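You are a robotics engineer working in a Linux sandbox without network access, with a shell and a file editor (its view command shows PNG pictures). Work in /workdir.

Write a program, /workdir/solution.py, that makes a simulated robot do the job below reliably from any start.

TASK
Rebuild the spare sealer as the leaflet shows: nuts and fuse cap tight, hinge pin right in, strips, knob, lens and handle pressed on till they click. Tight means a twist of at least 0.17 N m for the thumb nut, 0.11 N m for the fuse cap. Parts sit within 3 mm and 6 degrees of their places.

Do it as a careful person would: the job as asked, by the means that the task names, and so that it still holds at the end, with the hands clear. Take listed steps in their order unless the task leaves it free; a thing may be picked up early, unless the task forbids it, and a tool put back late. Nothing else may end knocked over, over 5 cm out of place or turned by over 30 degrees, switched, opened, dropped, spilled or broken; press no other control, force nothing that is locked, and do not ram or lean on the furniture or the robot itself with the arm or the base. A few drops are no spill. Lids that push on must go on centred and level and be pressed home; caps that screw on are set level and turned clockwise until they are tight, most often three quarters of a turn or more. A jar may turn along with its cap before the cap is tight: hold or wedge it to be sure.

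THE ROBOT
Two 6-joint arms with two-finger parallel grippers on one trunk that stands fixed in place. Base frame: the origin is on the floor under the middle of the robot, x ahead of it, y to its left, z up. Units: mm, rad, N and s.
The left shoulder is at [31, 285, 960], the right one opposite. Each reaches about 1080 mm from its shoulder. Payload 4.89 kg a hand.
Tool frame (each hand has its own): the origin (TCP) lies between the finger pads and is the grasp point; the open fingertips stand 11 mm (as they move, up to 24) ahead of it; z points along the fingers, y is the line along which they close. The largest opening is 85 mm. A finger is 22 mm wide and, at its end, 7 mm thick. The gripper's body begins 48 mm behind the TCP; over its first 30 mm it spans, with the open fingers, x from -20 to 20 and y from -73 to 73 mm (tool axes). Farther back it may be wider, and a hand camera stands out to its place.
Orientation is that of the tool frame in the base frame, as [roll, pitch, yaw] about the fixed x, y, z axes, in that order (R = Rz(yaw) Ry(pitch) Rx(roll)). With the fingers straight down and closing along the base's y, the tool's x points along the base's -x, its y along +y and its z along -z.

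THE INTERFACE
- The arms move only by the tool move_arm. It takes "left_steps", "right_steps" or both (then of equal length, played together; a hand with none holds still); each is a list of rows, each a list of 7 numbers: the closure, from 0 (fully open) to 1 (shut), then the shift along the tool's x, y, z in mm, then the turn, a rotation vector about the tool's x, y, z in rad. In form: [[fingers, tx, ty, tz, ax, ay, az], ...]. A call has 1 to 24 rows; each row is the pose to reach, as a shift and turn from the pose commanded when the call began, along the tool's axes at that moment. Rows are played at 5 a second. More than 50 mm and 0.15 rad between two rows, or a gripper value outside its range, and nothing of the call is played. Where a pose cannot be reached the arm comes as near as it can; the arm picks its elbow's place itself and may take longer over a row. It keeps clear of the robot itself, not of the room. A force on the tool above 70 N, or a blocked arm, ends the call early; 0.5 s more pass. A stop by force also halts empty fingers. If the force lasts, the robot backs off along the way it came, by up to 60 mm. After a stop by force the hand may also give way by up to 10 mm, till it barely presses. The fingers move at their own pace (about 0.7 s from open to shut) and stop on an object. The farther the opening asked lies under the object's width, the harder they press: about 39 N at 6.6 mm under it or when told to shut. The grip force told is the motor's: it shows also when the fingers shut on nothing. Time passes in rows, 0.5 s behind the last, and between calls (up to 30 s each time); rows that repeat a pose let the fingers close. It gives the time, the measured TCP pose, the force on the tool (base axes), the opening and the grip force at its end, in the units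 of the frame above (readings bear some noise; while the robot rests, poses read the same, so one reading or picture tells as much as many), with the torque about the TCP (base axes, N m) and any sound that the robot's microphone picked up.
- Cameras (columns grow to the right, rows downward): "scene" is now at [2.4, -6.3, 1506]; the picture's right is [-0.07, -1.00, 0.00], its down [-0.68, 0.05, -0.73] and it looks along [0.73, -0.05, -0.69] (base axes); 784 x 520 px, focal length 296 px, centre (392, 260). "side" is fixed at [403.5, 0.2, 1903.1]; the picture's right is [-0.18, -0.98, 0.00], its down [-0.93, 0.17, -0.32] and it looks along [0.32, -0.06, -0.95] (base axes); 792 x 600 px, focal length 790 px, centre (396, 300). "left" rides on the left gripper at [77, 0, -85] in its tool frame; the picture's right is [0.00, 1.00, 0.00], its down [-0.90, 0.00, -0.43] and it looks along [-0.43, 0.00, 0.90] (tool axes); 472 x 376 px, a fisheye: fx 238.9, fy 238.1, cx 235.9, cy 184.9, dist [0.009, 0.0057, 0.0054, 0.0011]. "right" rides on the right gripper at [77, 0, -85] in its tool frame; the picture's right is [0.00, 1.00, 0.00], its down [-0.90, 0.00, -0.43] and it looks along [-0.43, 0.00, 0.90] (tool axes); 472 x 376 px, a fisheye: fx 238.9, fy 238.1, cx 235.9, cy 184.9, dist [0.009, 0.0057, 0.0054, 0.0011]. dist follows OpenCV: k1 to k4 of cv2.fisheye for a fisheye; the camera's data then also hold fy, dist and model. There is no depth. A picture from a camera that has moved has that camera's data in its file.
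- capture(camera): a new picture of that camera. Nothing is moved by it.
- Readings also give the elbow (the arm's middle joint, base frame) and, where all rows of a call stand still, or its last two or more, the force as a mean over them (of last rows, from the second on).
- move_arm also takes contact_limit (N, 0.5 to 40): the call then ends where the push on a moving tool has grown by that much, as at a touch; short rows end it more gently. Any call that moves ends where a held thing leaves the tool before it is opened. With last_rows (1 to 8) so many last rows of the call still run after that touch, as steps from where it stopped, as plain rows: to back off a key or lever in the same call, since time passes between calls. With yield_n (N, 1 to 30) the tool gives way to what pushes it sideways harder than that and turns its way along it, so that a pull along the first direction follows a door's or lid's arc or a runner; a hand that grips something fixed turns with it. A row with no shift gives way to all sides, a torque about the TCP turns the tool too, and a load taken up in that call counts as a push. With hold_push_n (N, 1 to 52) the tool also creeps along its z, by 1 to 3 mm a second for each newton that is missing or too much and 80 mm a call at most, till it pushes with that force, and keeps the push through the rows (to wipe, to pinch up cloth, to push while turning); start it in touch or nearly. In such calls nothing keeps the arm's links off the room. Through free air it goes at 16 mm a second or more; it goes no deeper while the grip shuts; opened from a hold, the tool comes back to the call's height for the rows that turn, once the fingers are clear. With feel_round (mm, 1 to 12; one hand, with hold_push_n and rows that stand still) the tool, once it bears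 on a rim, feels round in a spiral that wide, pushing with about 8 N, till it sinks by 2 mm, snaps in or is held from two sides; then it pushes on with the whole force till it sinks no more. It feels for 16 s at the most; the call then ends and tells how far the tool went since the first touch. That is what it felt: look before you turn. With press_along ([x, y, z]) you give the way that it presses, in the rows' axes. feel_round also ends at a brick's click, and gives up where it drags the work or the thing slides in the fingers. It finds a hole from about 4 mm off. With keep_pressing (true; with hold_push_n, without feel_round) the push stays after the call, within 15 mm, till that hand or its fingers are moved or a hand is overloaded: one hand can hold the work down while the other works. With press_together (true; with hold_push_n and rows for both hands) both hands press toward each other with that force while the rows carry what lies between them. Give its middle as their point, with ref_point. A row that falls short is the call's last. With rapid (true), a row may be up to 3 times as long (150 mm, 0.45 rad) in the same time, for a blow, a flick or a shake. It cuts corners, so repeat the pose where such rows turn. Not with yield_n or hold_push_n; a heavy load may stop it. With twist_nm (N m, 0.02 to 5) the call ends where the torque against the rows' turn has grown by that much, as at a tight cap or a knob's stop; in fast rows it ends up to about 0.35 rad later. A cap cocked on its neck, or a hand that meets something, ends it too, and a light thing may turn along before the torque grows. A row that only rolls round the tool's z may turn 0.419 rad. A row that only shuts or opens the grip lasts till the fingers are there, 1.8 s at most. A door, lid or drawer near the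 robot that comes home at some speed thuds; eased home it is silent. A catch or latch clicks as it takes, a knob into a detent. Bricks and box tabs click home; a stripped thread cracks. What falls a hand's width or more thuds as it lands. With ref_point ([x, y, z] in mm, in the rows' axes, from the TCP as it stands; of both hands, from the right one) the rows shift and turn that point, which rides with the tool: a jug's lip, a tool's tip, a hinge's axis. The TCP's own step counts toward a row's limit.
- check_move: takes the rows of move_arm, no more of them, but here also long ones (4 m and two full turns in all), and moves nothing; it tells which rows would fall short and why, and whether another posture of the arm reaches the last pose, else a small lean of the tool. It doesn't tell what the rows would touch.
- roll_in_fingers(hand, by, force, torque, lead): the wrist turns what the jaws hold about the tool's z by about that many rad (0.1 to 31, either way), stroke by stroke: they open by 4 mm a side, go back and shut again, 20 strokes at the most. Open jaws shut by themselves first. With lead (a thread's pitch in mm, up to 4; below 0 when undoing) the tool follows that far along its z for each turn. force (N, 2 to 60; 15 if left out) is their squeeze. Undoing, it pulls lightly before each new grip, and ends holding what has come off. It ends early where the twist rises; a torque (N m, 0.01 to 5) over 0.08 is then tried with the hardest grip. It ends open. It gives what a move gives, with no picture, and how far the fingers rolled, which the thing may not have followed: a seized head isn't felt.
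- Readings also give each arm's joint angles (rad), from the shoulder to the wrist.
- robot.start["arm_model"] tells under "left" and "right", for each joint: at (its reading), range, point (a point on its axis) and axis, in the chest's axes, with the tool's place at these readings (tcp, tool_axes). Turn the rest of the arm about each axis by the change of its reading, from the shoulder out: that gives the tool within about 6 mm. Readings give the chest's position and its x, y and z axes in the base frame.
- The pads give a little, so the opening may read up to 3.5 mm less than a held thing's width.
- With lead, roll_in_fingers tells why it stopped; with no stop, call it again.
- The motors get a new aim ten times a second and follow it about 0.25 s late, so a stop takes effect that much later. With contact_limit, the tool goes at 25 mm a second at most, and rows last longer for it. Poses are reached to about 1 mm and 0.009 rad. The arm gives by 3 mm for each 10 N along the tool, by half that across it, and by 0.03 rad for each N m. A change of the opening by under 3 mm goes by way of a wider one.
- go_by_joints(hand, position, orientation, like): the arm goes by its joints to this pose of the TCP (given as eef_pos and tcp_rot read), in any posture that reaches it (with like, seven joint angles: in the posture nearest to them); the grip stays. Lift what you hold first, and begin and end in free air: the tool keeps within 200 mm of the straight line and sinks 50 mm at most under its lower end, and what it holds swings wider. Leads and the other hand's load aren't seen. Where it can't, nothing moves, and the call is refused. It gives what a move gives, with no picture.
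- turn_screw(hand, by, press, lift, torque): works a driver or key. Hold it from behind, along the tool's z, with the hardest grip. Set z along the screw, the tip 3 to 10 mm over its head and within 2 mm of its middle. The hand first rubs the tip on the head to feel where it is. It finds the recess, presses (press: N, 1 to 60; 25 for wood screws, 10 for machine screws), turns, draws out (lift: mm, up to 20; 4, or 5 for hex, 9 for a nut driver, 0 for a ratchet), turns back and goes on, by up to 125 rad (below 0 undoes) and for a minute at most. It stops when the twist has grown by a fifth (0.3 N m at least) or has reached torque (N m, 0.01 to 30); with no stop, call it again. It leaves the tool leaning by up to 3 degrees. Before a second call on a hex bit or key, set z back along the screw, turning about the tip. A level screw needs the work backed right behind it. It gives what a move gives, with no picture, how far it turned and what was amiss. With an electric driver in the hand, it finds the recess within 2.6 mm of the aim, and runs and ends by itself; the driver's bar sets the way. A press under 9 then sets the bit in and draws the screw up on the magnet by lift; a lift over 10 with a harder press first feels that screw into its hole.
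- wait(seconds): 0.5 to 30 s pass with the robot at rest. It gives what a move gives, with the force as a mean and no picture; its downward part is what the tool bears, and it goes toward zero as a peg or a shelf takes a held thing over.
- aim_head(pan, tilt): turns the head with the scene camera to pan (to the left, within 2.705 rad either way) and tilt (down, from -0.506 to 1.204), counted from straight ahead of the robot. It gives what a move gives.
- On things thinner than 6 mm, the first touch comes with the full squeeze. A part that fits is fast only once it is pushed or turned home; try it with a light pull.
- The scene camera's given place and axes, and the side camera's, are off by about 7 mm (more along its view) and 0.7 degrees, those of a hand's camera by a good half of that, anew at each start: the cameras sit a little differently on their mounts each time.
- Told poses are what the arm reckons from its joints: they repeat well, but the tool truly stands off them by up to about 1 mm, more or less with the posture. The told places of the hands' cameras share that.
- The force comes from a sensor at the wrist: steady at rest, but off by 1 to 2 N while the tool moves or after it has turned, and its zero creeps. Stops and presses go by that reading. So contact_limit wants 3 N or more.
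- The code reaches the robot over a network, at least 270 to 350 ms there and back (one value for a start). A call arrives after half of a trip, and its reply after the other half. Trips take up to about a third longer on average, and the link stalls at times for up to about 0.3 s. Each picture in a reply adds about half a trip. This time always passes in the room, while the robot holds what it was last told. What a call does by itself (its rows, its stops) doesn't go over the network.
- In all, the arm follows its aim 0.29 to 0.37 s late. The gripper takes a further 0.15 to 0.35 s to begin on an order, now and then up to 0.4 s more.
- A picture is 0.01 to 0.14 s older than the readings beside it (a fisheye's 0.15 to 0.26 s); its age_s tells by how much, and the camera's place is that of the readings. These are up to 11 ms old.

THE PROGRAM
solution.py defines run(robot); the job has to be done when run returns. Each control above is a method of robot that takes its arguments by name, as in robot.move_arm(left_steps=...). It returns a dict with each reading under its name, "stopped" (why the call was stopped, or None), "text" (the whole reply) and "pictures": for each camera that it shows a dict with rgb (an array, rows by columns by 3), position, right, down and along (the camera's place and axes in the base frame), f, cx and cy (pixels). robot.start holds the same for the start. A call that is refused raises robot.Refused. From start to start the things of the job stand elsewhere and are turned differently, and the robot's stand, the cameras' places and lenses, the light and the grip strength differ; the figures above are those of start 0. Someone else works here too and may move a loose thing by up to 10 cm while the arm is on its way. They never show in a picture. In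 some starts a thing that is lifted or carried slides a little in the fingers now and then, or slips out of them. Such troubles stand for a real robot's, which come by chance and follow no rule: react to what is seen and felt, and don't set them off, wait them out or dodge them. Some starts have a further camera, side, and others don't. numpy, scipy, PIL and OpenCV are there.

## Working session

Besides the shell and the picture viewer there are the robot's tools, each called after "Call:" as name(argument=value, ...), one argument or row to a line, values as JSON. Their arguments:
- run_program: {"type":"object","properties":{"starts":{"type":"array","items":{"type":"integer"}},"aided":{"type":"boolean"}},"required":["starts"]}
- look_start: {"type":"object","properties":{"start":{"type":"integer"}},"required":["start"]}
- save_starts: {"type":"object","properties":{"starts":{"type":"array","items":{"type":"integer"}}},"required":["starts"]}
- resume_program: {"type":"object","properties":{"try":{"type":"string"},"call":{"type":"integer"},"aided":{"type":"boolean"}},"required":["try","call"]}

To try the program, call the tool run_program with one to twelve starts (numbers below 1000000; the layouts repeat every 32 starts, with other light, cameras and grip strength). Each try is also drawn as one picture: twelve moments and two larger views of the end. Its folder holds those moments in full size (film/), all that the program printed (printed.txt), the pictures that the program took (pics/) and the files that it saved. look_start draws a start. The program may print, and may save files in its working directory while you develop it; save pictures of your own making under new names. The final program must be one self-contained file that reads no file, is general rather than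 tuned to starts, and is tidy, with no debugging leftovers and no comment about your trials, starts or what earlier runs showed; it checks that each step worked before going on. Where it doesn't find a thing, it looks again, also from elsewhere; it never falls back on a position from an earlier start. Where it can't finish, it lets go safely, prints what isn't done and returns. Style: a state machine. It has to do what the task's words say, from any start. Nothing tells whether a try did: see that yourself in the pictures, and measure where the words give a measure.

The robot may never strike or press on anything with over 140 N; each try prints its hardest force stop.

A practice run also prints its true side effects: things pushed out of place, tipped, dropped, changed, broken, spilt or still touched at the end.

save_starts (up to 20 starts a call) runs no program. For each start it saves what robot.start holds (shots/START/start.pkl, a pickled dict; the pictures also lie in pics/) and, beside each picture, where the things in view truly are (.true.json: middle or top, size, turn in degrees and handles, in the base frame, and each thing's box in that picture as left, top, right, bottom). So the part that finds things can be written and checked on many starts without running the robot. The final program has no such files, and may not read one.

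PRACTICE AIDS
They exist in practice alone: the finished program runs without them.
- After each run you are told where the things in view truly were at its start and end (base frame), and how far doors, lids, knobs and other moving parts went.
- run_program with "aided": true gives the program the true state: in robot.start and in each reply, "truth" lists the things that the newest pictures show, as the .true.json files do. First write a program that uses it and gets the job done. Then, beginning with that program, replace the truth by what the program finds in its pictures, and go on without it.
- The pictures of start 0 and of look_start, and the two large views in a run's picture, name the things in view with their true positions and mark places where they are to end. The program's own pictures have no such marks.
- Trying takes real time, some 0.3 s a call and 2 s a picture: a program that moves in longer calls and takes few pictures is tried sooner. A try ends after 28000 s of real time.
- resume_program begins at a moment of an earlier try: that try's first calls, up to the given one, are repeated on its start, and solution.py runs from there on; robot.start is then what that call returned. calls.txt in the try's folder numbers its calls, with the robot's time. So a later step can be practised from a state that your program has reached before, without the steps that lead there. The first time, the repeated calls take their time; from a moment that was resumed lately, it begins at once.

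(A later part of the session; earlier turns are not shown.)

View /workdir/v/a.png

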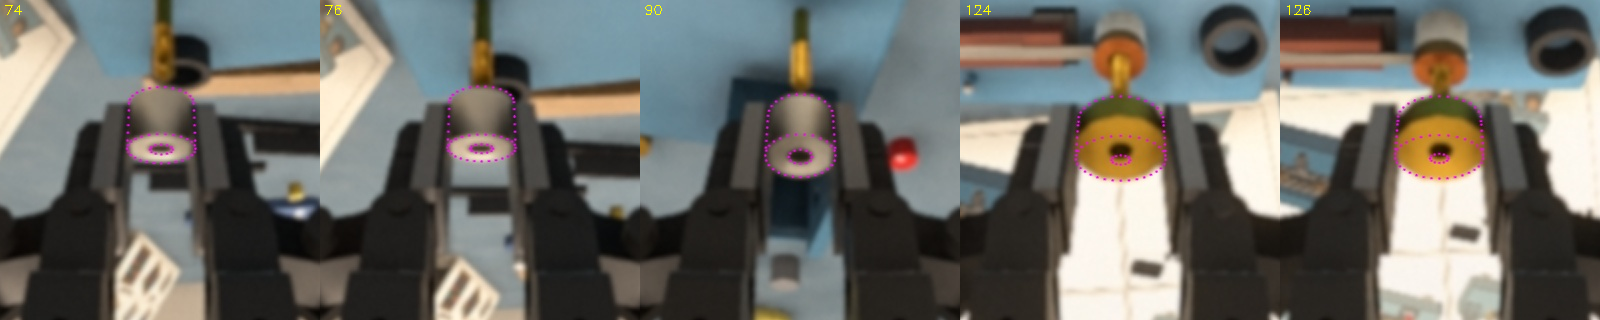

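```bash
cd /workdir && wc -l dev/*.py && cat dev/p1_shapes.py dev/p2_model.py
```

```text
     6 dev/build.py
    65 dev/e_debug.py
    44 dev/e_survey.py
    30 dev/lib.py
    35 dev/m2.py
    39 dev/m3.py
    86 dev/meas.py
    12 dev/ov.py
   200 dev/p1_shapes.py
   207 dev/p2_model.py
   313 dev/p3_vision.py
   344 dev/p4_plan.py
   131 dev/p5_hand.py
   132 dev/p6_bench.py
   329 dev/p7_job.py
    16 dev/sheet.py
    28 dev/sv.py
    90 dev/x.py
  2107 total
from dataclasses import dataclass
from enum import Enum, auto
from functools import cached_property, lru_cache
from itertools import product

import cv2
import numpy as np

cv2.setNumThreads(1)

# --------------------------------------------------------------------------
# Poses: 4 x 4 matrices, mm and rad
# --------------------------------------------------------------------------
X, Y, Z = np.eye(3)
DEG = np.pi / 180


def turn(vector):
    return cv2.Rodrigues(np.asarray(vector, float))[0]


def turn_vector(R):
    return cv2.Rodrigues(np.ascontiguousarray(R, float))[0].ravel()


def pose(p=(0, 0, 0), R=None):
    T = np.eye(4)
    T[:3, 3] = p
    if R is not None:
        T[:3, :3] = R
    return T


def flat(x, y, z, yaw=0.0):
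    return pose((x, y, z), turn(Z * yaw))


def inverse(T):
    return pose(-T[:3, :3].T @ T[:3, 3], T[:3, :3].T)


def apply(T, points):
    return np.asarray(points) @ T[:3, :3].T + T[:3, 3]


def shifted(T, shift):
    return pose(T[:3, 3] + shift, T[:3, :3])


def about(point, vector):
    """The motion that turns by a rotation vector about a point."""
    R = turn(vector)
    return pose(point - R @ point, R)


def yaw_of(T):
    return np.arctan2(T[1, 0], T[0, 0])


def wrap(angle):
    return (angle + np.pi) % (2 * np.pi) - np.pi


def norm(v):
    return np.sqrt(np.einsum('...i,...i', v, v))


def unit(v):
    return v / np.maximum(norm(v), 1e-9)[..., None]


# --------------------------------------------------------------------------
# Shapes made of boxes and cylinders
# --------------------------------------------------------------------------
class Solid:
    """A box, or a cylinder along its own z. A solid of no colour only adds its outline."""

    def __init__(self, T, half, is_round, colour):
        self.T, self.half, self.is_round, self.colour = T, np.array(half, float), is_round, colour

    def edges(self):
        """Points on the sharp edges, and the edges' directions there."""
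        points, ways = [], []
        if self.is_round:
            a = np.linspace(0, 2 * np.pi, int(np.clip(3 * self.half[0], 12, 32)), endpoint=False)
            ring = np.c_[np.cos(a), np.sin(a), 0 * a]
            for z in {-self.half[2], self.half[2]}:
                points.append(ring * self.half[0] + Z * z)
                ways.append(np.cross(Z, ring))
        else:
            for i, way in enumerate(np.eye(3)):
                n = int(min(self.half[i] / 1.4, 8 + self.half[i] / 5))
                along = ((np.arange(n) + 1) / (n + 1) * 2 - 1)[:, None] * way
                for a, b in ((1, 1), (1, -1), (-1, 1), (-1, -1)):
                    points.append((along + np.roll((0, a, b), i)) * self.half)
                    ways.append(np.tile(way, (n, 1)))
        return apply(self.T, np.vstack(points)), np.vstack(ways) @ self.T[:3, :3].T

    def flanks(self, eye):
        """Points on the two lines that bound a cylinder as seen from the eye."""
        e = apply(inverse(self.T), eye)
        r, n = self.half[0], int(min(self.half[2] / 1.2, 14))
        spread = np.arccos(min(r / max(norm(e[:2]), 1e-6), 1))
        a = np.repeat(np.arctan2(e[1], e[0]) + np.array([-spread, spread]), n)
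        z = np.tile(((np.arange(n) + 1) / (n + 1) * 2 - 1) * self.half[2], 2)
        return apply(self.T, np.c_[r * np.cos(a), r * np.sin(a), z]), np.tile(self.T[:3, 2], (2 * n, 1))


def box(x, y, z, colour):
    """A box from three spans; a single number is a width about zero."""
    spans = np.array([(-s / 2, s / 2) if np.isscalar(s) else sorted(s) for s in (x, y, z)])
    return Solid(pose(spans.mean(1)), np.ptp(spans, axis=1) / 2, False, colour)


def rod(diameter, span, colour, at=(0, 0, 0), axis=Z):
    """A cylinder over a span along an axis through a point."""
    R = turn(np.cross(Z, axis) * np.pi / 2)
    return Solid(pose(np.array(at) + axis * np.mean(span), R),
                 (diameter / 2, diameter / 2, abs(span[1] - span[0]) / 2), True, colour)


def link(a, b, thickness, width):
    """A box between two joints in the y-z plane."""
    a, b = np.array([0, *a], float), np.array([0, *b], float)
    R = turn(X * np.arctan2(b[2] - a[2], b[1] - a[1]))
    return Solid(pose((a + b) / 2, R), np.array([width, norm(b - a) + 0.8 * thickness, thickness]) / 2, False, 'black')


class Shape:
    def __init__(self, *solids):
        self.solids = solids
        self.R = np.array([s.T[:3, :3] for s in solids])
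        self.centre = np.array([s.T[:3, 3] for s in solids])
        self.half = np.array([s.half for s in solids])
        self.is_round = np.array([s.is_round for s in solids])
        self.colours = np.array([s.colour or '' for s in solids])

    @cached_property
    def edges(self):
        return tuple(np.vstack(p) for p in zip(*(s.edges() for s in self.solids)))

    @cached_property
    def middle(self):
        return (self.edges[0].min(0) + self.edges[0].max(0)) / 2

    @cached_property
    def radius(self):
        return norm(self.edges[0] - self.middle).max()

    def moved(self, T):
        return [Solid(T @ s.T, s.half, s.is_round, s.colour) for s in self.solids]

    def local(self, points):
        return (np.atleast_2d(points) - self.centre[:, None]) @ self.R

    def distance(self, points):
        """How far the points lie outside the shape; below zero inside it."""
        q = np.abs(self.local(points))
        k = self.is_round
        q[k, :, 0], q[k, :, 1] = norm(q[k, :, :2]), 0
        q -= self.half[:, None]
        return (norm(np.maximum(q, 0)) + np.minimum(q.max(2), 0)).min(0)

    def cast(self, eyes, rays, grow=0.0):
        """For each solid and ray: the multiple of the ray at which it enters (inf: it misses)."""
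        o = self.local(eyes).astype(np.float32)
        d = np.atleast_2d(rays).astype(np.float32) @ self.R.astype(np.float32) + np.float32(1e-9)
        o, d = np.broadcast_arrays(o, d)
        half = np.maximum(self.half + grow, 0.01)[:, None].astype(np.float32)
        mid, span = -o / d, half / np.abs(d)
        k = self.is_round
        if k.any():
            dd = d[k, :, 0] ** 2 + d[k, :, 1] ** 2
            miss = (o[k, :, 0] * d[k, :, 1] - o[k, :, 1] * d[k, :, 0]) ** 2 / dd
            chord = (half[k, :, 0] ** 2 - miss) / dd
            mid[k, :, 0] = mid[k, :, 1] = -(o[k, :, 0] * d[k, :, 0] + o[k, :, 1] * d[k, :, 1]) / dd
            span[k, :, 0] = span[k, :, 1] = np.sign(chord) * np.sqrt(np.abs(chord))
        a, b = mid - span, mid + span
        enter = np.maximum(np.maximum(a[..., 0], a[..., 1]), a[..., 2])
        leave = np.minimum(np.minimum(b[..., 0], b[..., 1]), b[..., 2])
        return np.where((enter <= leave) & (enter > 0), enter, np.inf)

    def paint(self, eyes, rays):
        """The colour that each ray meets ('' for none), and at which multiple of the ray."""
        hits = self.cast(eyes, rays)
        hits[self.colours == ''] = np.inf
        return np.where(np.isfinite(hits.min(0)), self.colours[hits.argmin(0)], ''), hits.min(0)

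    def outline(self, eye):
        """The edge points that the eye sees, and the edges' directions."""
        pieces = [self.edges] + [s.flanks(eye) for s in self.solids if s.is_round and s.colour]
        points, ways = (np.vstack(p) for p in zip(*pieces))
        seen = self.cast(eye, points - eye, -0.15).min(0) > 1 - 0.3 / norm(points - eye)
        return points[seen], ways[seen]


def lattice(xs, ys, z):
    """The points of a level grid, indexed by x and then y."""
    x, y = np.meshgrid(xs, ys, indexing='ij')
    return np.stack([x, y, np.full(x.shape, z)], axis=-1).astype(np.float32)
# --------------------------------------------------------------------------
# The bench. Its frame has the origin on the table under the middle of the
# sealer, x towards the leaflet, y to the left and z up.
# --------------------------------------------------------------------------
BENCH_HEIGHT = 740.0                       # a first guess; it is measured by touch
BENCH_X, BENCH_Y = (-270, 300), (-600, 580)
DECK = 50.0
LINE = 30.0                                # x of the sealing line
STUDS = (135.0, -105.0)
HINGE = np.array([LINE, -160.0, DECK + 40])


def on_deck(height):
    return DECK, DECK + height


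def ring(outer, bore, span, colour, at=(0, 0, 0)):
    return [rod(outer, span, colour, at), rod(bore, (span[1], span[1]), None, at)]


def sealer_fittings():
    solids = ring(23.7, 16.6, on_deck(11.5), 'black', (LINE, 176, 0))
    solids += ring(19.6, 10.2, on_deck(23.6), 'black', (-38, 0, 0))
    solids += [rod(9.6, on_deck(8), 'white', (-38, -65, 0))]
    solids += [rod(5.3, on_deck(35.7), 'brass', (LINE, y, 0)) for y in STUDS]
    solids += [rod(4.3, on_deck(8.4), 'white', (x, y, 0)) for x in (9, 51) for y in (75, -45)]
    solids += [box((14, 46), (-175.5, -144.5), on_deck(22), 'blue')]
    for s in (1, -1):
        solids += [box((19, 41), (15 + s * 101, 15 + s * 104.3), on_deck(5), 'black'),
                   box((-35 + s * 16.6, -35 + s * 19.4), (74.6, 125.4), on_deck(8), 'black'),
                   box((-54.4, -15.6), (100 + s * 22.6, 100 + s * 25.4), on_deck(8), 'black'),
                   box((LINE + s * 15.8, LINE + s * 21.8), (-181, -139.7), on_deck(55.5), 'blue'),
                   box((14, 46), (-160 + s * 15.5, -160 + s * 18.4), on_deck(35.5 - s * 7.5), 'blue')]
        solids += [rod(8.7, (s * x, s * x), None, HINGE, X) for x in (15.8, 21.8)]
        solids += [box((LINE + t * 7.6, LINE + t * 11), (15 + s * 89, 15 + s * 104.3), on_deck(5), 'black')
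                   for t in (1, -1)]
    return solids


def racks():
    solids = [box((-233.3, -113.3), 380, (0, 6), 'wood'),
              box((-232.3, -194.3), (145, 165), (6, 36), 'wood'),
              box((-232.3, -194.3), (-180, -160), (6, 16), 'wood'),
              box((-202.5, -174.5), (-281, -231), (0, 14), 'wood'),
              box((-202.5, -174.5), (-318, -281), (0, 4), 'wood')]
    solids += [box((-168, -113.3), (y - 5, y + 5), (6, 18), 'wood') for y in (65, -65)]
    for x in (-194.3, -162.3):
        solids += [box((x - 3, x + 3), (-340, -318), (0, 12), 'wood')]
        solids += [box((x - 3, x + 3), (y - 3, y + 3), (0, 19), 'wood') for y in (-337, -321)]
    return solids


BODY = box((-62, 65.3), (-188.5, 193.4), (0, DECK - 0.8), 'blue')
FEET = [box(160, (y - 12, y + 12), (0, 4), 'white') for y in (150, -150)]
SEALER = Shape(BODY, *sealer_fittings())
FIXTURES = Shape(*SEALER.solids, *FEET, *racks())
LANDMARKS = Shape(*SEALER.solids, racks()[0])
TALL = Shape(BODY, box((8, 52), (-181, -140), on_deck(55), 'blue'))
LEAFLET = Shape(*Shape(box((0, 4), 420, (0, 302), 'white')).moved(pose(R=turn(Y * 24.5 * DEG))))
LEAFLET_STAND = Shape(*LEAFLET.solids, *LEAFLET.moved(flat(254, 0, 0, np.pi)), box((0, 254), 420, (0, 3), 'white'))


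# --------------------------------------------------------------------------
# The parts. A part's frame has its origin under its middle; it goes into its
# place along its own -z.
# --------------------------------------------------------------------------
ROUND = 36


@dataclass(frozen=True)
class Grip:
    """Two opposite faces for the pads: how far apart, and their spans along and up the part."""
    width: float
    along: tuple
    up: tuple
    floor: float = -9.0                    # the fingers stay above this
    yaw: float = 0.0                       # 0: the fingers close along the part's y


@dataclass(frozen=True, eq=False)
class Kind:
    name: str
    shape: Shape
    turns: int                             # like positions in one turn about its z
    grips: tuple
    reversible: bool = False               # alike when upside down


def disc(name, solids, diameter, height, reversible=False):
    return Kind(name, Shape(*solids), ROUND, (Grip(diameter, (0, 0), (0, height)),), reversible)


def holes(diameter, z, places):
    return [rod(diameter, (z, z), None, (x, y, 0)) for x, y in places]


BAR = Kind('insulating bar', Shape(box(200, 14, (0, 14), 'brown')), 2, (Grip(14, (-100, 100), (0, 14)),), True)
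BUSH = disc('ceramic bush', ring(18, 6, (0, 14), 'white'), 18, 14, True)
ELEMENT = Kind('heating element',
               Shape(box(222, 5, (0, 1), 'white'), *ring(18, 6.4, (0, 6), 'orange', (120, 0, 0)),
                     *ring(18, 6.4, (0, 6), 'orange', (-120, 0, 0))),
               2, (Grip(5, (-90, 90), (0, 1)),))
NUT = disc('thumb nut', ring(25, 5.2, (0, 13), 'brass'), 25, 13, True)
COVER = Kind('glass cloth cover',
             Shape(box(170, 60, (0, 1), 'white'), box(170, 22, (1, 17), 'wood'),
                   *holes(5.9, 1, product((60, -60), (21, -21)))),
             2, (Grip(22, (-85, 85), (1, 17), floor=3),))
STRIP = Kind('clamp strip',
             Shape(box(160, 14, (0, 7.5), 'black'), box(60, 5, (7.5, 27), 'black'),
                   *holes(5.3, 7.5, ((60, 0), (-60, 0)))),
             2, (Grip(5, (-30, 30), (7.5, 27), floor=9.5),))
BUFFER = disc('rubber buffer', [rod(16, (0, 42), 'orange')], 16, 42, True)
FUSE = disc('cartridge fuse', [rod(10, (0, 38), 'white')], 10, 38, True)
TIMER = Kind('timer module',
             Shape(box(32, 44, (0, 26), 'white'), box((-21, -16), 28, (15, 21), 'red'), rod(4.7, (26, 35), 'white')),
             1, (Grip(44, (-16, 16), (0, 26)),))
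LENS = disc('lens', [rod(18, (0, 13), 'red')], 18, 12)
CAP = disc('fuse cap', [rod(28, (0, 27.5), 'grey')], 28, 27)
KNOB = disc('timer knob', [rod(23, (0, 17), 'black'), rod(12.5, (17, 18), 'white')], 23, 17)
ARM = Kind('spare sealer arm',
           Shape(box((-183.5, 153.5), 30, (24, 42), 'blue'), box((153.5, 183.5), 30, (4, 42), 'blue'),
                 box((-86, 73), 12, (0, 24), 'wood'),
                 *[rod(5.7, (42, 52), 'white', (x, 0, 0)) for x in (-164, -114)],
                 *[rod(8.4, (y, y), None, (168.5, 0, 22), Y) for y in (15, -15)]),
           1, (Grip(30, (-45, 65), (24, 42)),))
PIN = Kind('hinge pin', Shape(rod(7.6, (0, 48), 'white'), rod(16, (48, 61), 'white')),
           ROUND, (Grip(16, (0, 0), (48, 61)),))
HANDLE = Kind('handle', Shape(box(83.4, 38.6, (0, 21), 'black')), 2, (Grip(38.6, (-41, 41), (0, 21)),))


# --------------------------------------------------------------------------
# The leaflet's steps
# --------------------------------------------------------------------------
class Fix(Enum):
    REST = auto()
    CLICK = auto()
    SCREW = auto()
    PUSH = auto()


@dataclass(frozen=True, eq=False)
class Step:
    kind: Kind
    seat: np.ndarray                       # the part's pose when it is in place
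    entry: float                           # it meets its counterpart this far from there
    fix: Fix = Fix.REST
    base: Kind = None                      # the part that it goes on, if that is not the sealer itself
    short: float = 0.0                     # it is let go this far from its place
    torque: float = 0.0
    pitch: float = 0.0
    thread: float = 0.0                    # the length that is screwed in


def on_line(y, height, x=LINE):
    return flat(x, y, DECK + height, -np.pi / 2)


STEPS = (Step(BAR, on_line(15, 0), 5),
         *(Step(BUSH, on_line(y, 0), 35.5) for y in STUDS),
         Step(ELEMENT, on_line(15, 14), 21.5, short=6),
         *(Step(NUT, on_line(y, 20), 15.5, Fix.SCREW, torque=0.17, pitch=1.0, thread=6.5) for y in STUDS),
         Step(COVER, on_line(15, 0), 15),
         *(Step(STRIP, on_line(15, 1, x), 7.4, Fix.CLICK) for x in (51, 9)),
         Step(BUFFER, on_line(176, 0), 11.5),
         Step(FUSE, flat(-38, 0, DECK), 23.6),
         Step(TIMER, flat(-35, 100, DECK), 8),
         Step(LENS, flat(-38, -65, DECK), 8, Fix.CLICK),
         Step(CAP, flat(-38, 0, DECK + 14), 24, Fix.SCREW, torque=0.11, pitch=1.5, thread=5.5),
         Step(KNOB, flat(-35, 100, DECK + 26), 9, Fix.CLICK, TIMER),
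         Step(ARM, on_line(8.5, 18), 33.5),
         Step(PIN, pose(HINGE + X * 26.2, turn(-Y * np.pi / 2)), 48, Fix.PUSH, short=8),
         Step(HANDLE, on_line(147.5, 60), 10, Fix.CLICK, ARM))


# --------------------------------------------------------------------------
# The gripper, in the tool frame
# --------------------------------------------------------------------------
OPENING = 85.0
PAD = (22.0, 38.0)
DOWN = np.diag([-1.0, 1.0, -1.0])
CAMERA = pose((76.8, 0, -84.35), np.array([[0, -0.902735, -0.430197], [1, 0, 0], [0, -0.430197, 0.902735]]))


def finger_angle(gap):
    return np.arcsin((gap / 2 - 4.9) / 57.15)


def tip_ahead(gap):
    """How far the fingertips stand ahead of the TCP."""
    return 24 - 57.15 * (1 - np.cos(finger_angle(gap)))


def gripper(gap):
    g, t = gap / 2, tip_ahead(gap)
    crank = 0.6 - finger_angle(gap)
    elbow = (30.6 + 31.7 * np.cos(crank), -88 + 31.7 * np.sin(crank))
    finger = Shape(box(PAD[0], (g, g + 7.5), (t - PAD[1], t), 'black'),
                   box(PAD[0], (g + 7, g + 13.5), (t - 42, t - 6), 'black'),
                   link((g + 8, t - 46), (g + 26, t - 51), 15, 28),
                   link((g + 26, t - 52), elbow, 13, 24),
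                   link((g + 8, t - 47), (13, -82), 13, 39),
                   link((30.6, -88), elbow, 15, 30))
    return Shape(*finger.solids, *finger.moved(flat(0, 0, 0, np.pi)),
                 box(26, 44, (-82, -48), 'black'), box(60, 84, (-110, -76), 'black'),
                 rod(84, (-200, -98), 'black'), rod(110, (-300, -190), 'black'),
                 box((60, 102), 46, (-120, -79), 'black'), box((30, 80), 36, (-130, -105), 'black'),
                 box((-57, -29), 38, (-127, -78), 'black'))
```

```bash
cd /workdir && cat dev/p3_vision.py
```

```text
# --------------------------------------------------------------------------
# Pictures
# --------------------------------------------------------------------------
# Hues as multiples of the table's colour, which takes out light and colour cast.
HUES = (('table', (1.00, 1.00, 1.00)), ('blue', (0.86, 1.03, 1.11)), ('neutral', (1.13, 0.99, 0.88)),
        ('neutral', (1.19, 0.99, 0.82)), ('wood', (1.39, 0.97, 0.64)), ('brown', (1.48, 0.86, 0.66)),
        ('brass', (1.50, 1.09, 0.41)), ('brass', (1.25, 1.20, 0.55)), ('orange', (1.69, 0.89, 0.42)),
        ('red', (1.90, 0.58, 0.52)))
SHADES = {'black': (-1.0, 0.9), 'grey': (0.3, 1.9), 'white': (0.42, 9.0)}


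def ramp(value, low, high):
    return np.clip((value - low) / (high - low), 0, 1)


def sample(image, uv):
    """An image's values at a two-dimensional array of pixel places."""
    return cv2.remap(image, uv.astype(np.float32), None, cv2.INTER_LINEAR).astype(np.float32)


@lru_cache(maxsize=4)
def pixel_rays(lens, rows, columns):
    """The ray of every second pixel, in the camera's frame."""
    fx, fy, cx, cy, dist = lens
    u, v = np.meshgrid(np.arange(0, columns, 2), np.arange(0, rows, 2))
    q = np.stack([(u - cx) / fx, (v - cy) / fy], axis=-1)
    angle = np.arctan(norm(q))
    for _ in range(8 if dist else 0):
        angle = norm(q) / np.polyval(dist, angle ** 2)
    return np.dstack([unit(q) * np.sin(angle)[..., None], np.cos(angle)]).astype(np.float32)


def camera_pose(picture):
    axes = np.c_[picture['right'], picture['down'], picture['along']]
    return pose(picture['position'], turn(turn_vector(axes @ DOWN)) @ DOWN)


class View:
    """A picture with its camera's pose C in the bench frame."""

    def __init__(self, picture, C, in_front=None, tint=None):
        dist = (*picture['dist'][::-1], 1.0) if 'dist' in picture else ()
        self.lens = (picture['f'], picture.get('fy', picture['f']), picture['cx'], picture['cy'], dist)
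        self.told, self.C = camera_pose(picture), C
        self.rgb = cv2.GaussianBlur(np.asarray(picture['rgb'], np.uint8), (0, 0), 0.6)
        self.rays = pixel_rays(self.lens, *self.rgb.shape[:2])
        self.clear = np.full(self.rgb.shape[:2], 255, np.uint8)
        self.keep(self.rays[..., 2] > np.cos(1.03))
        if in_front:
            self.blank(in_front, np.eye(4))
        clear = self.clear[::2, ::2] > 127
        self.table = self.table_colour(self.rays[clear][::7], self.rgb[::2, ::2][clear][::7], tint)
        self.tint = np.log(self.table[2] / self.table[0])
        self.likeness = self.classify()

    def keep(self, pixels):
        mask = cv2.resize(pixels * np.uint8(255), self.rgb.shape[1::-1])
        self.clear = np.minimum(self.clear, cv2.erode(mask, np.ones((3, 3)), borderValue=0))

    def blank(self, shape, C):
        """Disregard the pixels that a shape covers; C is the camera's pose in the shape's frame."""
        hits = shape.cast(C[:3, 3], self.rays.reshape(-1, 3) @ C[:3, :3].T, 0.4).min(0)
        self.keep(np.isinf(hits).reshape(self.rays.shape[:2]))

    def table_colour(self, rays, pixels, tint):
        """The commonest bluish colour where the bare table should be; tint is how blue it was before."""
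        rays = rays @ self.C[:3, :3].T
        x, y, _ = (self.C[:3, 3] + rays * (self.C[2, 3] / np.maximum(-rays[:, 2:], 1e-6))).T
        bare = (np.abs(x) < -BENCH_X[0]) & (np.abs(y) < BENCH_Y[1])
        bare &= np.isinf(Shape(BODY).cast(self.C[:3, 3], rays, 5)[0])
        pixels = pixels[bare if bare.sum() > 150 else slice(None)] + 1.0
        blueness = np.log(pixels[:, 2] / pixels[:, 0])
        trials = np.percentile(blueness, np.arange(40, 96, 2), method='nearest')
        if tint is not None:
            trials = blueness[[np.abs(blueness - tint).argmin()]]
        alike = np.abs(blueness - trials[:, None]) < 0.06
        return np.median(pixels[alike[alike.sum(1).argmax()]], axis=0).astype(np.float32)

    def classify(self):
        """For each colour of the models, an image of how well the pixels fit it (0 to 255)."""
        codes, index = np.unique((self.rgb.reshape(-1, 3) // 3) @ [1 << 16, 1 << 8, 1], return_inverse=True)
        rgb = (np.c_[codes >> 16, codes >> 8 & 255, codes & 255] * 3 + 1).astype(np.float32)
        c, trust = rgb / self.table, np.where(rgb < 248, 1, 0.05).astype(np.float32)
        level = c.mean(1)
        misses = []
        for _, hue in HUES:
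            hue = np.float32(hue)
            shade = (c * trust) @ hue / (trust @ hue ** 2)
            miss = shade[:, None] * hue - c
            misses.append(norm(np.where(rgb < 248, miss, np.minimum(miss, 0.25 * miss))) / (0.06 * level + 0.02))
        misses = np.square(misses)
        odds = np.exp((misses.min(0) - misses) / 2)
        dark = ramp(level, 0.42, 0.3)
        fits = {}
        for (name, _), share in zip(HUES, odds / odds.sum(0)):
            fits[name] = fits.get(name, 0) + share
        neutral = np.maximum(fits.pop('neutral'), dark * ramp(c[:, 0] / level, 1.45, 1.25))
        for name, (low, high) in SHADES.items():
            fits[name] = neutral * ramp(level, low - 0.08, low + 0.08) * ramp(level, high + 0.1, high - 0.1)
        fits['brown'] = np.maximum(fits['brown'], 0.9 * ramp(level, 0.52, 0.42) * ramp(c[:, 0] / c[:, 2], 1.25, 1.45))
        glare = ramp(c[:, 1], 1.1, 1.2) * ramp(c[:, 0] / c[:, 1:].max(1), 1.02, 1.08)
        fits['white'] = np.maximum(fits['white'], glare * ramp(c[:, 2], 0.75, 0.95))
        fits['brass'] = np.maximum(fits['brass'], 0.8 * glare)
        for name in ('table', 'blue'):
            fits[name] = fits[name] * (1 - dark) * (1 - glare)
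        return {name: (fit * 255).astype(np.uint8)[index].reshape(self.rgb.shape[:2]) for name, fit in fits.items()}

    def project(self, points, C=None):
        fx, fy, cx, cy, dist = self.lens
        q = apply(inverse(self.C if C is None else C).astype(points.dtype), points)
        r = np.maximum(norm(q[..., :2]), 1e-6)
        angle = np.minimum(np.arctan2(r, q[..., 2]), 1.5)
        scale = (angle * np.polyval(dist, angle ** 2) if dist else np.tan(angle)) / r
        return np.stack([q[..., 0] * scale * fx + cx, q[..., 1] * scale * fy + cy], axis=-1)

    def shows(self, points, screens=None):
        """Which of these points are in the picture and not hidden."""
        shown = sample(self.clear, self.project(points)[None])[0] > 127
        if screens is not None and shown.any():
            rays = points[shown] - self.C[:3, 3]
            shown[shown] = screens.cast(self.C[:3, 3], rays).min(0) > 1 - 4 / norm(rays)
        return shown


# --------------------------------------------------------------------------
# Fitting shapes to the edges in pictures
# --------------------------------------------------------------------------
COARSE = (9, 6, 4, 3, 2, 2)                # how far edges are sought in each round, in pixels
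FINE = (4, 3, 2, 2)
FARTHEST = 450


class Trace:
    """The edges of a shape as found in one view; C is the camera's pose in the shape's frame."""

    def __init__(self, shape, view, C, reach, screens, farthest):
        self.view = view
        eye = C[:3, 3]
        points, ways = shape.outline(eye)
        shown = view.shows(apply(view.C @ inverse(C), points), screens) & (norm(points - eye) < farthest)
        self.share = shown.mean() if shown.sum() > 5 else 0.0
        if not self.share:
            return
        self.points = points = points[shown]
        side = unit(np.cross(ways[shown], points - eye))
        inner, outer = (shape.paint(eye, points + s * side - eye)[0] for s in (-0.4, 0.4))
        swap = (inner == '') | ((inner == 'blue') & (outer != ''))
        side[swap] *= -1
        self.border = inner != outer
        colours = np.where(swap, outer, inner)

        uv = view.project(points, C)
        along = unit(view.project(points + 0.2 * ways[shown], C) - uv)
        normal = along[:, ::-1] * [1, -1]
        self.normal = normal * np.sign(np.sum(normal * (view.project(points + 0.2 * side, C) - uv), 1))[:, None]
        steps = np.arange(-reach - 2.5, reach + 2.6, 0.5)
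        lines = uv[:, None] + steps[:, None] * self.normal[:, None]
        own = np.zeros(lines.shape[:2])
        for colour in set(colours) - {''}:
            own[colours == colour] = sample(view.likeness[colour], lines[colours == colour]) / 255
        own = (own[:, :-2] + own[:, 1:-1] + own[:, 2:]) / 3
        inside, outside = own[:, :-8], own[:, 8:]

        tone = np.sqrt(sum(sample(view.rgb, lines + k * along[:, None]) for k in (-1, 0, 1)) / (3 * view.table))
        change = tone[:, 2:] - tone[:, :-2]
        slope = norm(3 * change - 2 * change.mean(2, keepdims=True))[:, 3:-3]
        before, here, after = slope[:, :-2], slope[:, 1:-1], slope[:, 2:]
        steps = steps[5:-5]
        agrees = np.where(self.border[:, None], 0.15 + inside * (1 - outside), 0.4 * (reach <= 3))
        worth = ((here >= after) & (here > before)) * ramp(here, 0.012, 0.06) * agrees
        j = (worth * np.sqrt(here) * np.exp(-np.square(steps / reach))).argmax(1)
        i = np.arange(len(j))
        bend = np.minimum(before - 2 * here + after, -1e-9)[i, j]
        offset = steps[j] + np.clip(0.25 * (before - after)[i, j] / bend, -0.5, 0.5)
        self.found, self.weight = uv + offset[:, None] * self.normal, worth[i, j]

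        near = np.abs(steps) <= 0.5
        sharp = ramp(np.abs(offset), 1.8, 0.9) * ramp(here[i, j], 0.015, 0.04)
        support = inside[:, near].max(1) * (0.15 + 0.85 * sharp) * (1 - 0.7 * outside[:, near].min(1))
        self.support = support[self.border]

    def misses(self, C):
        return np.sum((self.view.project(self.points, C) - self.found) * self.normal, 1)


def adjust(shape, views, cameras, sigma, reaches, screens=None, farthest=FARTHEST):
    """Find the unknowns x, of spread sigma, for which cameras(x) see the shape where its edges are.

    Gives x, how well the pictures support the outline (0 to 1) and how many full views of it they hold.
    """
    sigma = np.asarray(sigma, float)
    x = np.zeros(len(sigma))
    support = seen = 0.0
    for reach in reaches:
        traces = [Trace(shape, v, C, reach, screens, farthest) for v, C in zip(views, cameras(x * sigma))]
        used = [t for t in traces if t.share]
        if not used:
            return x * sigma, 0.0, 0.0

        def misses(at):
            return np.concatenate([t.misses(C) for t, C in zip(traces, cameras(at * sigma)) if t.share])

        miss = misses(x)
        slopes = [(misses(x + 0.01 * e) - miss) / 0.01 if s else 0 * miss for e, s in zip(np.eye(len(x)), sigma)]
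        swell = 0.4 * np.concatenate([t.border for t in used])       # blur swells or shrinks all outlines alike
        J = np.column_stack(slopes + [swell])
        weight = np.concatenate([t.weight for t in used])
        step = np.zeros(J.shape[1])
        for scale in (1.0, 0.6, 0.4, 0.3, 0.3, 0.3):
            w = weight / (1 + np.square((miss + J @ step) / (scale * reach)))
            step = -np.linalg.solve(J.T @ (J * w[:, None]) + np.eye(len(step)), J.T @ (w * miss) + np.r_[x, 0])
        x = x + step[:-1]
        supports = np.concatenate([t.support for t in used])
        support, seen = supports.sum() / max(len(supports), 8), sum(t.share for t in used)
    return x * sigma, support, seen


@dataclass
class Match:
    T: np.ndarray
    support: float
    seen: float


def nudged(T, centre, x, axes=np.eye(3)):
    """A pose shifted by x[:3] and turned about a point by x[3:], both along the given axes."""
    return shifted(about(centre, axes @ x[3:]) @ T, axes @ x[:3])


def match(shape, T, views, sigma, reaches, screens=None, centre=None, axes=np.eye(3), farthest=FARTHEST):
    """Fit the pose of a shape that is near T."""
    centre = apply(T, shape.middle) if centre is None else centre

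    def cameras(x):
        back = inverse(nudged(T, centre, x, axes))
        return [back @ view.C for view in views]

    x, support, seen = adjust(shape, views, cameras, sigma, reaches, screens, farthest)
    return Match(nudged(T, centre, x, axes), support, seen)


# --------------------------------------------------------------------------
# Searching
# --------------------------------------------------------------------------
class Atlas:
    """Maps from above, one for each colour and height, merged from several views."""

    def __init__(self, views, x_span, y_span, cell, screens=None, farthest=FARTHEST):
        self.views, self.cell, self.screens, self.farthest = views, cell, screens, farthest
        self.xs, self.ys = np.arange(*x_span, cell), np.arange(*y_span, cell)
        self.levels = {}

    def level(self, z):
        if z not in self.levels:
            grid = lattice(self.xs, self.ys, z)
            total = np.full(grid.shape[:2], 1e-9, np.float32)
            sums = {colour: np.zeros_like(total) for colour in self.views[0].likeness}
            for view in self.views:
                eye = view.C[:3, 3].astype(np.float32)
                spread = np.sqrt(max(self.farthest ** 2 - (eye[2] - z) ** 2, 0))
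                window = tuple(slice(*np.searchsorted(axis, [e - spread, e + spread]))
                               for axis, e in zip((self.xs, self.ys), eye))
                rays = grid[window] - eye
                if not rays.size:
                    continue
                uv = view.project(grid[window])
                weight = sample(view.clear, uv) * (norm(rays) < self.farthest) * np.square(rays[..., 2] / norm(rays))
                if self.screens is not None:
                    weight *= eye[0] + rays[..., 0] * eye[2] / (eye[2] - z) > BENCH_X[0]
                    weight[weight > 0] *= self.screens.cast(eye, rays[weight > 0], 1.0).min(0) > 1
                total[window] += weight
                for colour, image in view.likeness.items():
                    sums[colour][window] += weight * sample(image, uv)
            self.levels[z] = {colour: (s / total).astype(np.uint8) for colour, s in sums.items()}
        return self.levels[z]

    def layer(self, colour, z):
        return self.level(8 * int(z // 8) + 4)[colour].astype(np.float32) / 255

    def score(self, shape):
        """How well a shape that stands over the origin would fit at each cell."""
        n = int(shape.radius / self.cell) + 4
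        span = np.arange(-n, n + 1) * self.cell
        colours, depth = shape.paint(lattice(span, span, 500).reshape(-1, 3), -Z)
        colours, height = colours.reshape(2 * n + 1, -1), 500 - depth.reshape(2 * n + 1, -1)
        covered = (colours != '').astype(np.uint8)
        patches = [(c, colours == c) for c in set(shape.colours) - {''} if np.sum(colours == c) > 0.07 * covered.sum()]
        total = 0
        for colour, patch in patches:
            rim = cv2.dilate(patch.astype(np.uint8), np.ones((7, 7))) > cv2.dilate(covered, np.ones((3, 3)))
            kernel = patch / patch.sum() - 0.8 * rim / max(rim.sum(), 1)
            layer = self.layer(colour, np.median(height[patch]) - 1)
            fit = cv2.filter2D(layer ** 2, -1, kernel, borderType=cv2.BORDER_CONSTANT)
            total = total + np.sqrt(patch.sum()) * np.log(np.maximum(fit, 0) + 0.02)
        return np.exp(total / sum(np.sqrt(patch.sum()) for _, patch in patches))

    def propose(self, shape, stances, count, allowed=True):
        """The likeliest poses of a shape; each is one of the stances, with its middle over an allowed cell."""
        peaks = []
        for T in stances:
            T = shifted(T, -apply(T, shape.middle) * (1, 1, 0))
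            score = self.score(Shape(*shape.moved(T))) * allowed
            for _ in range(max(3, count // len(stances))):
                i, j = np.unravel_index(score.argmax(), score.shape)
                peaks.append((score[i, j], shifted(T, (self.xs[i], self.ys[j], 0))))
                score[max(i - 8, 0):i + 9, max(j - 8, 0):j + 9] = -1
        peaks.sort(key=lambda peak: -peak[0])
        chosen = []
        for score, T in peaks:
            rivals = sum(norm(apply(T - other, shape.middle)[:2]) < 12 + shape.radius / 3 for other in chosen)
            if score > max(0.06, 0.3 * peaks[0][0]) and rivals < 2 and len(chosen) < count:
                chosen.append(T)
        return chosen
```

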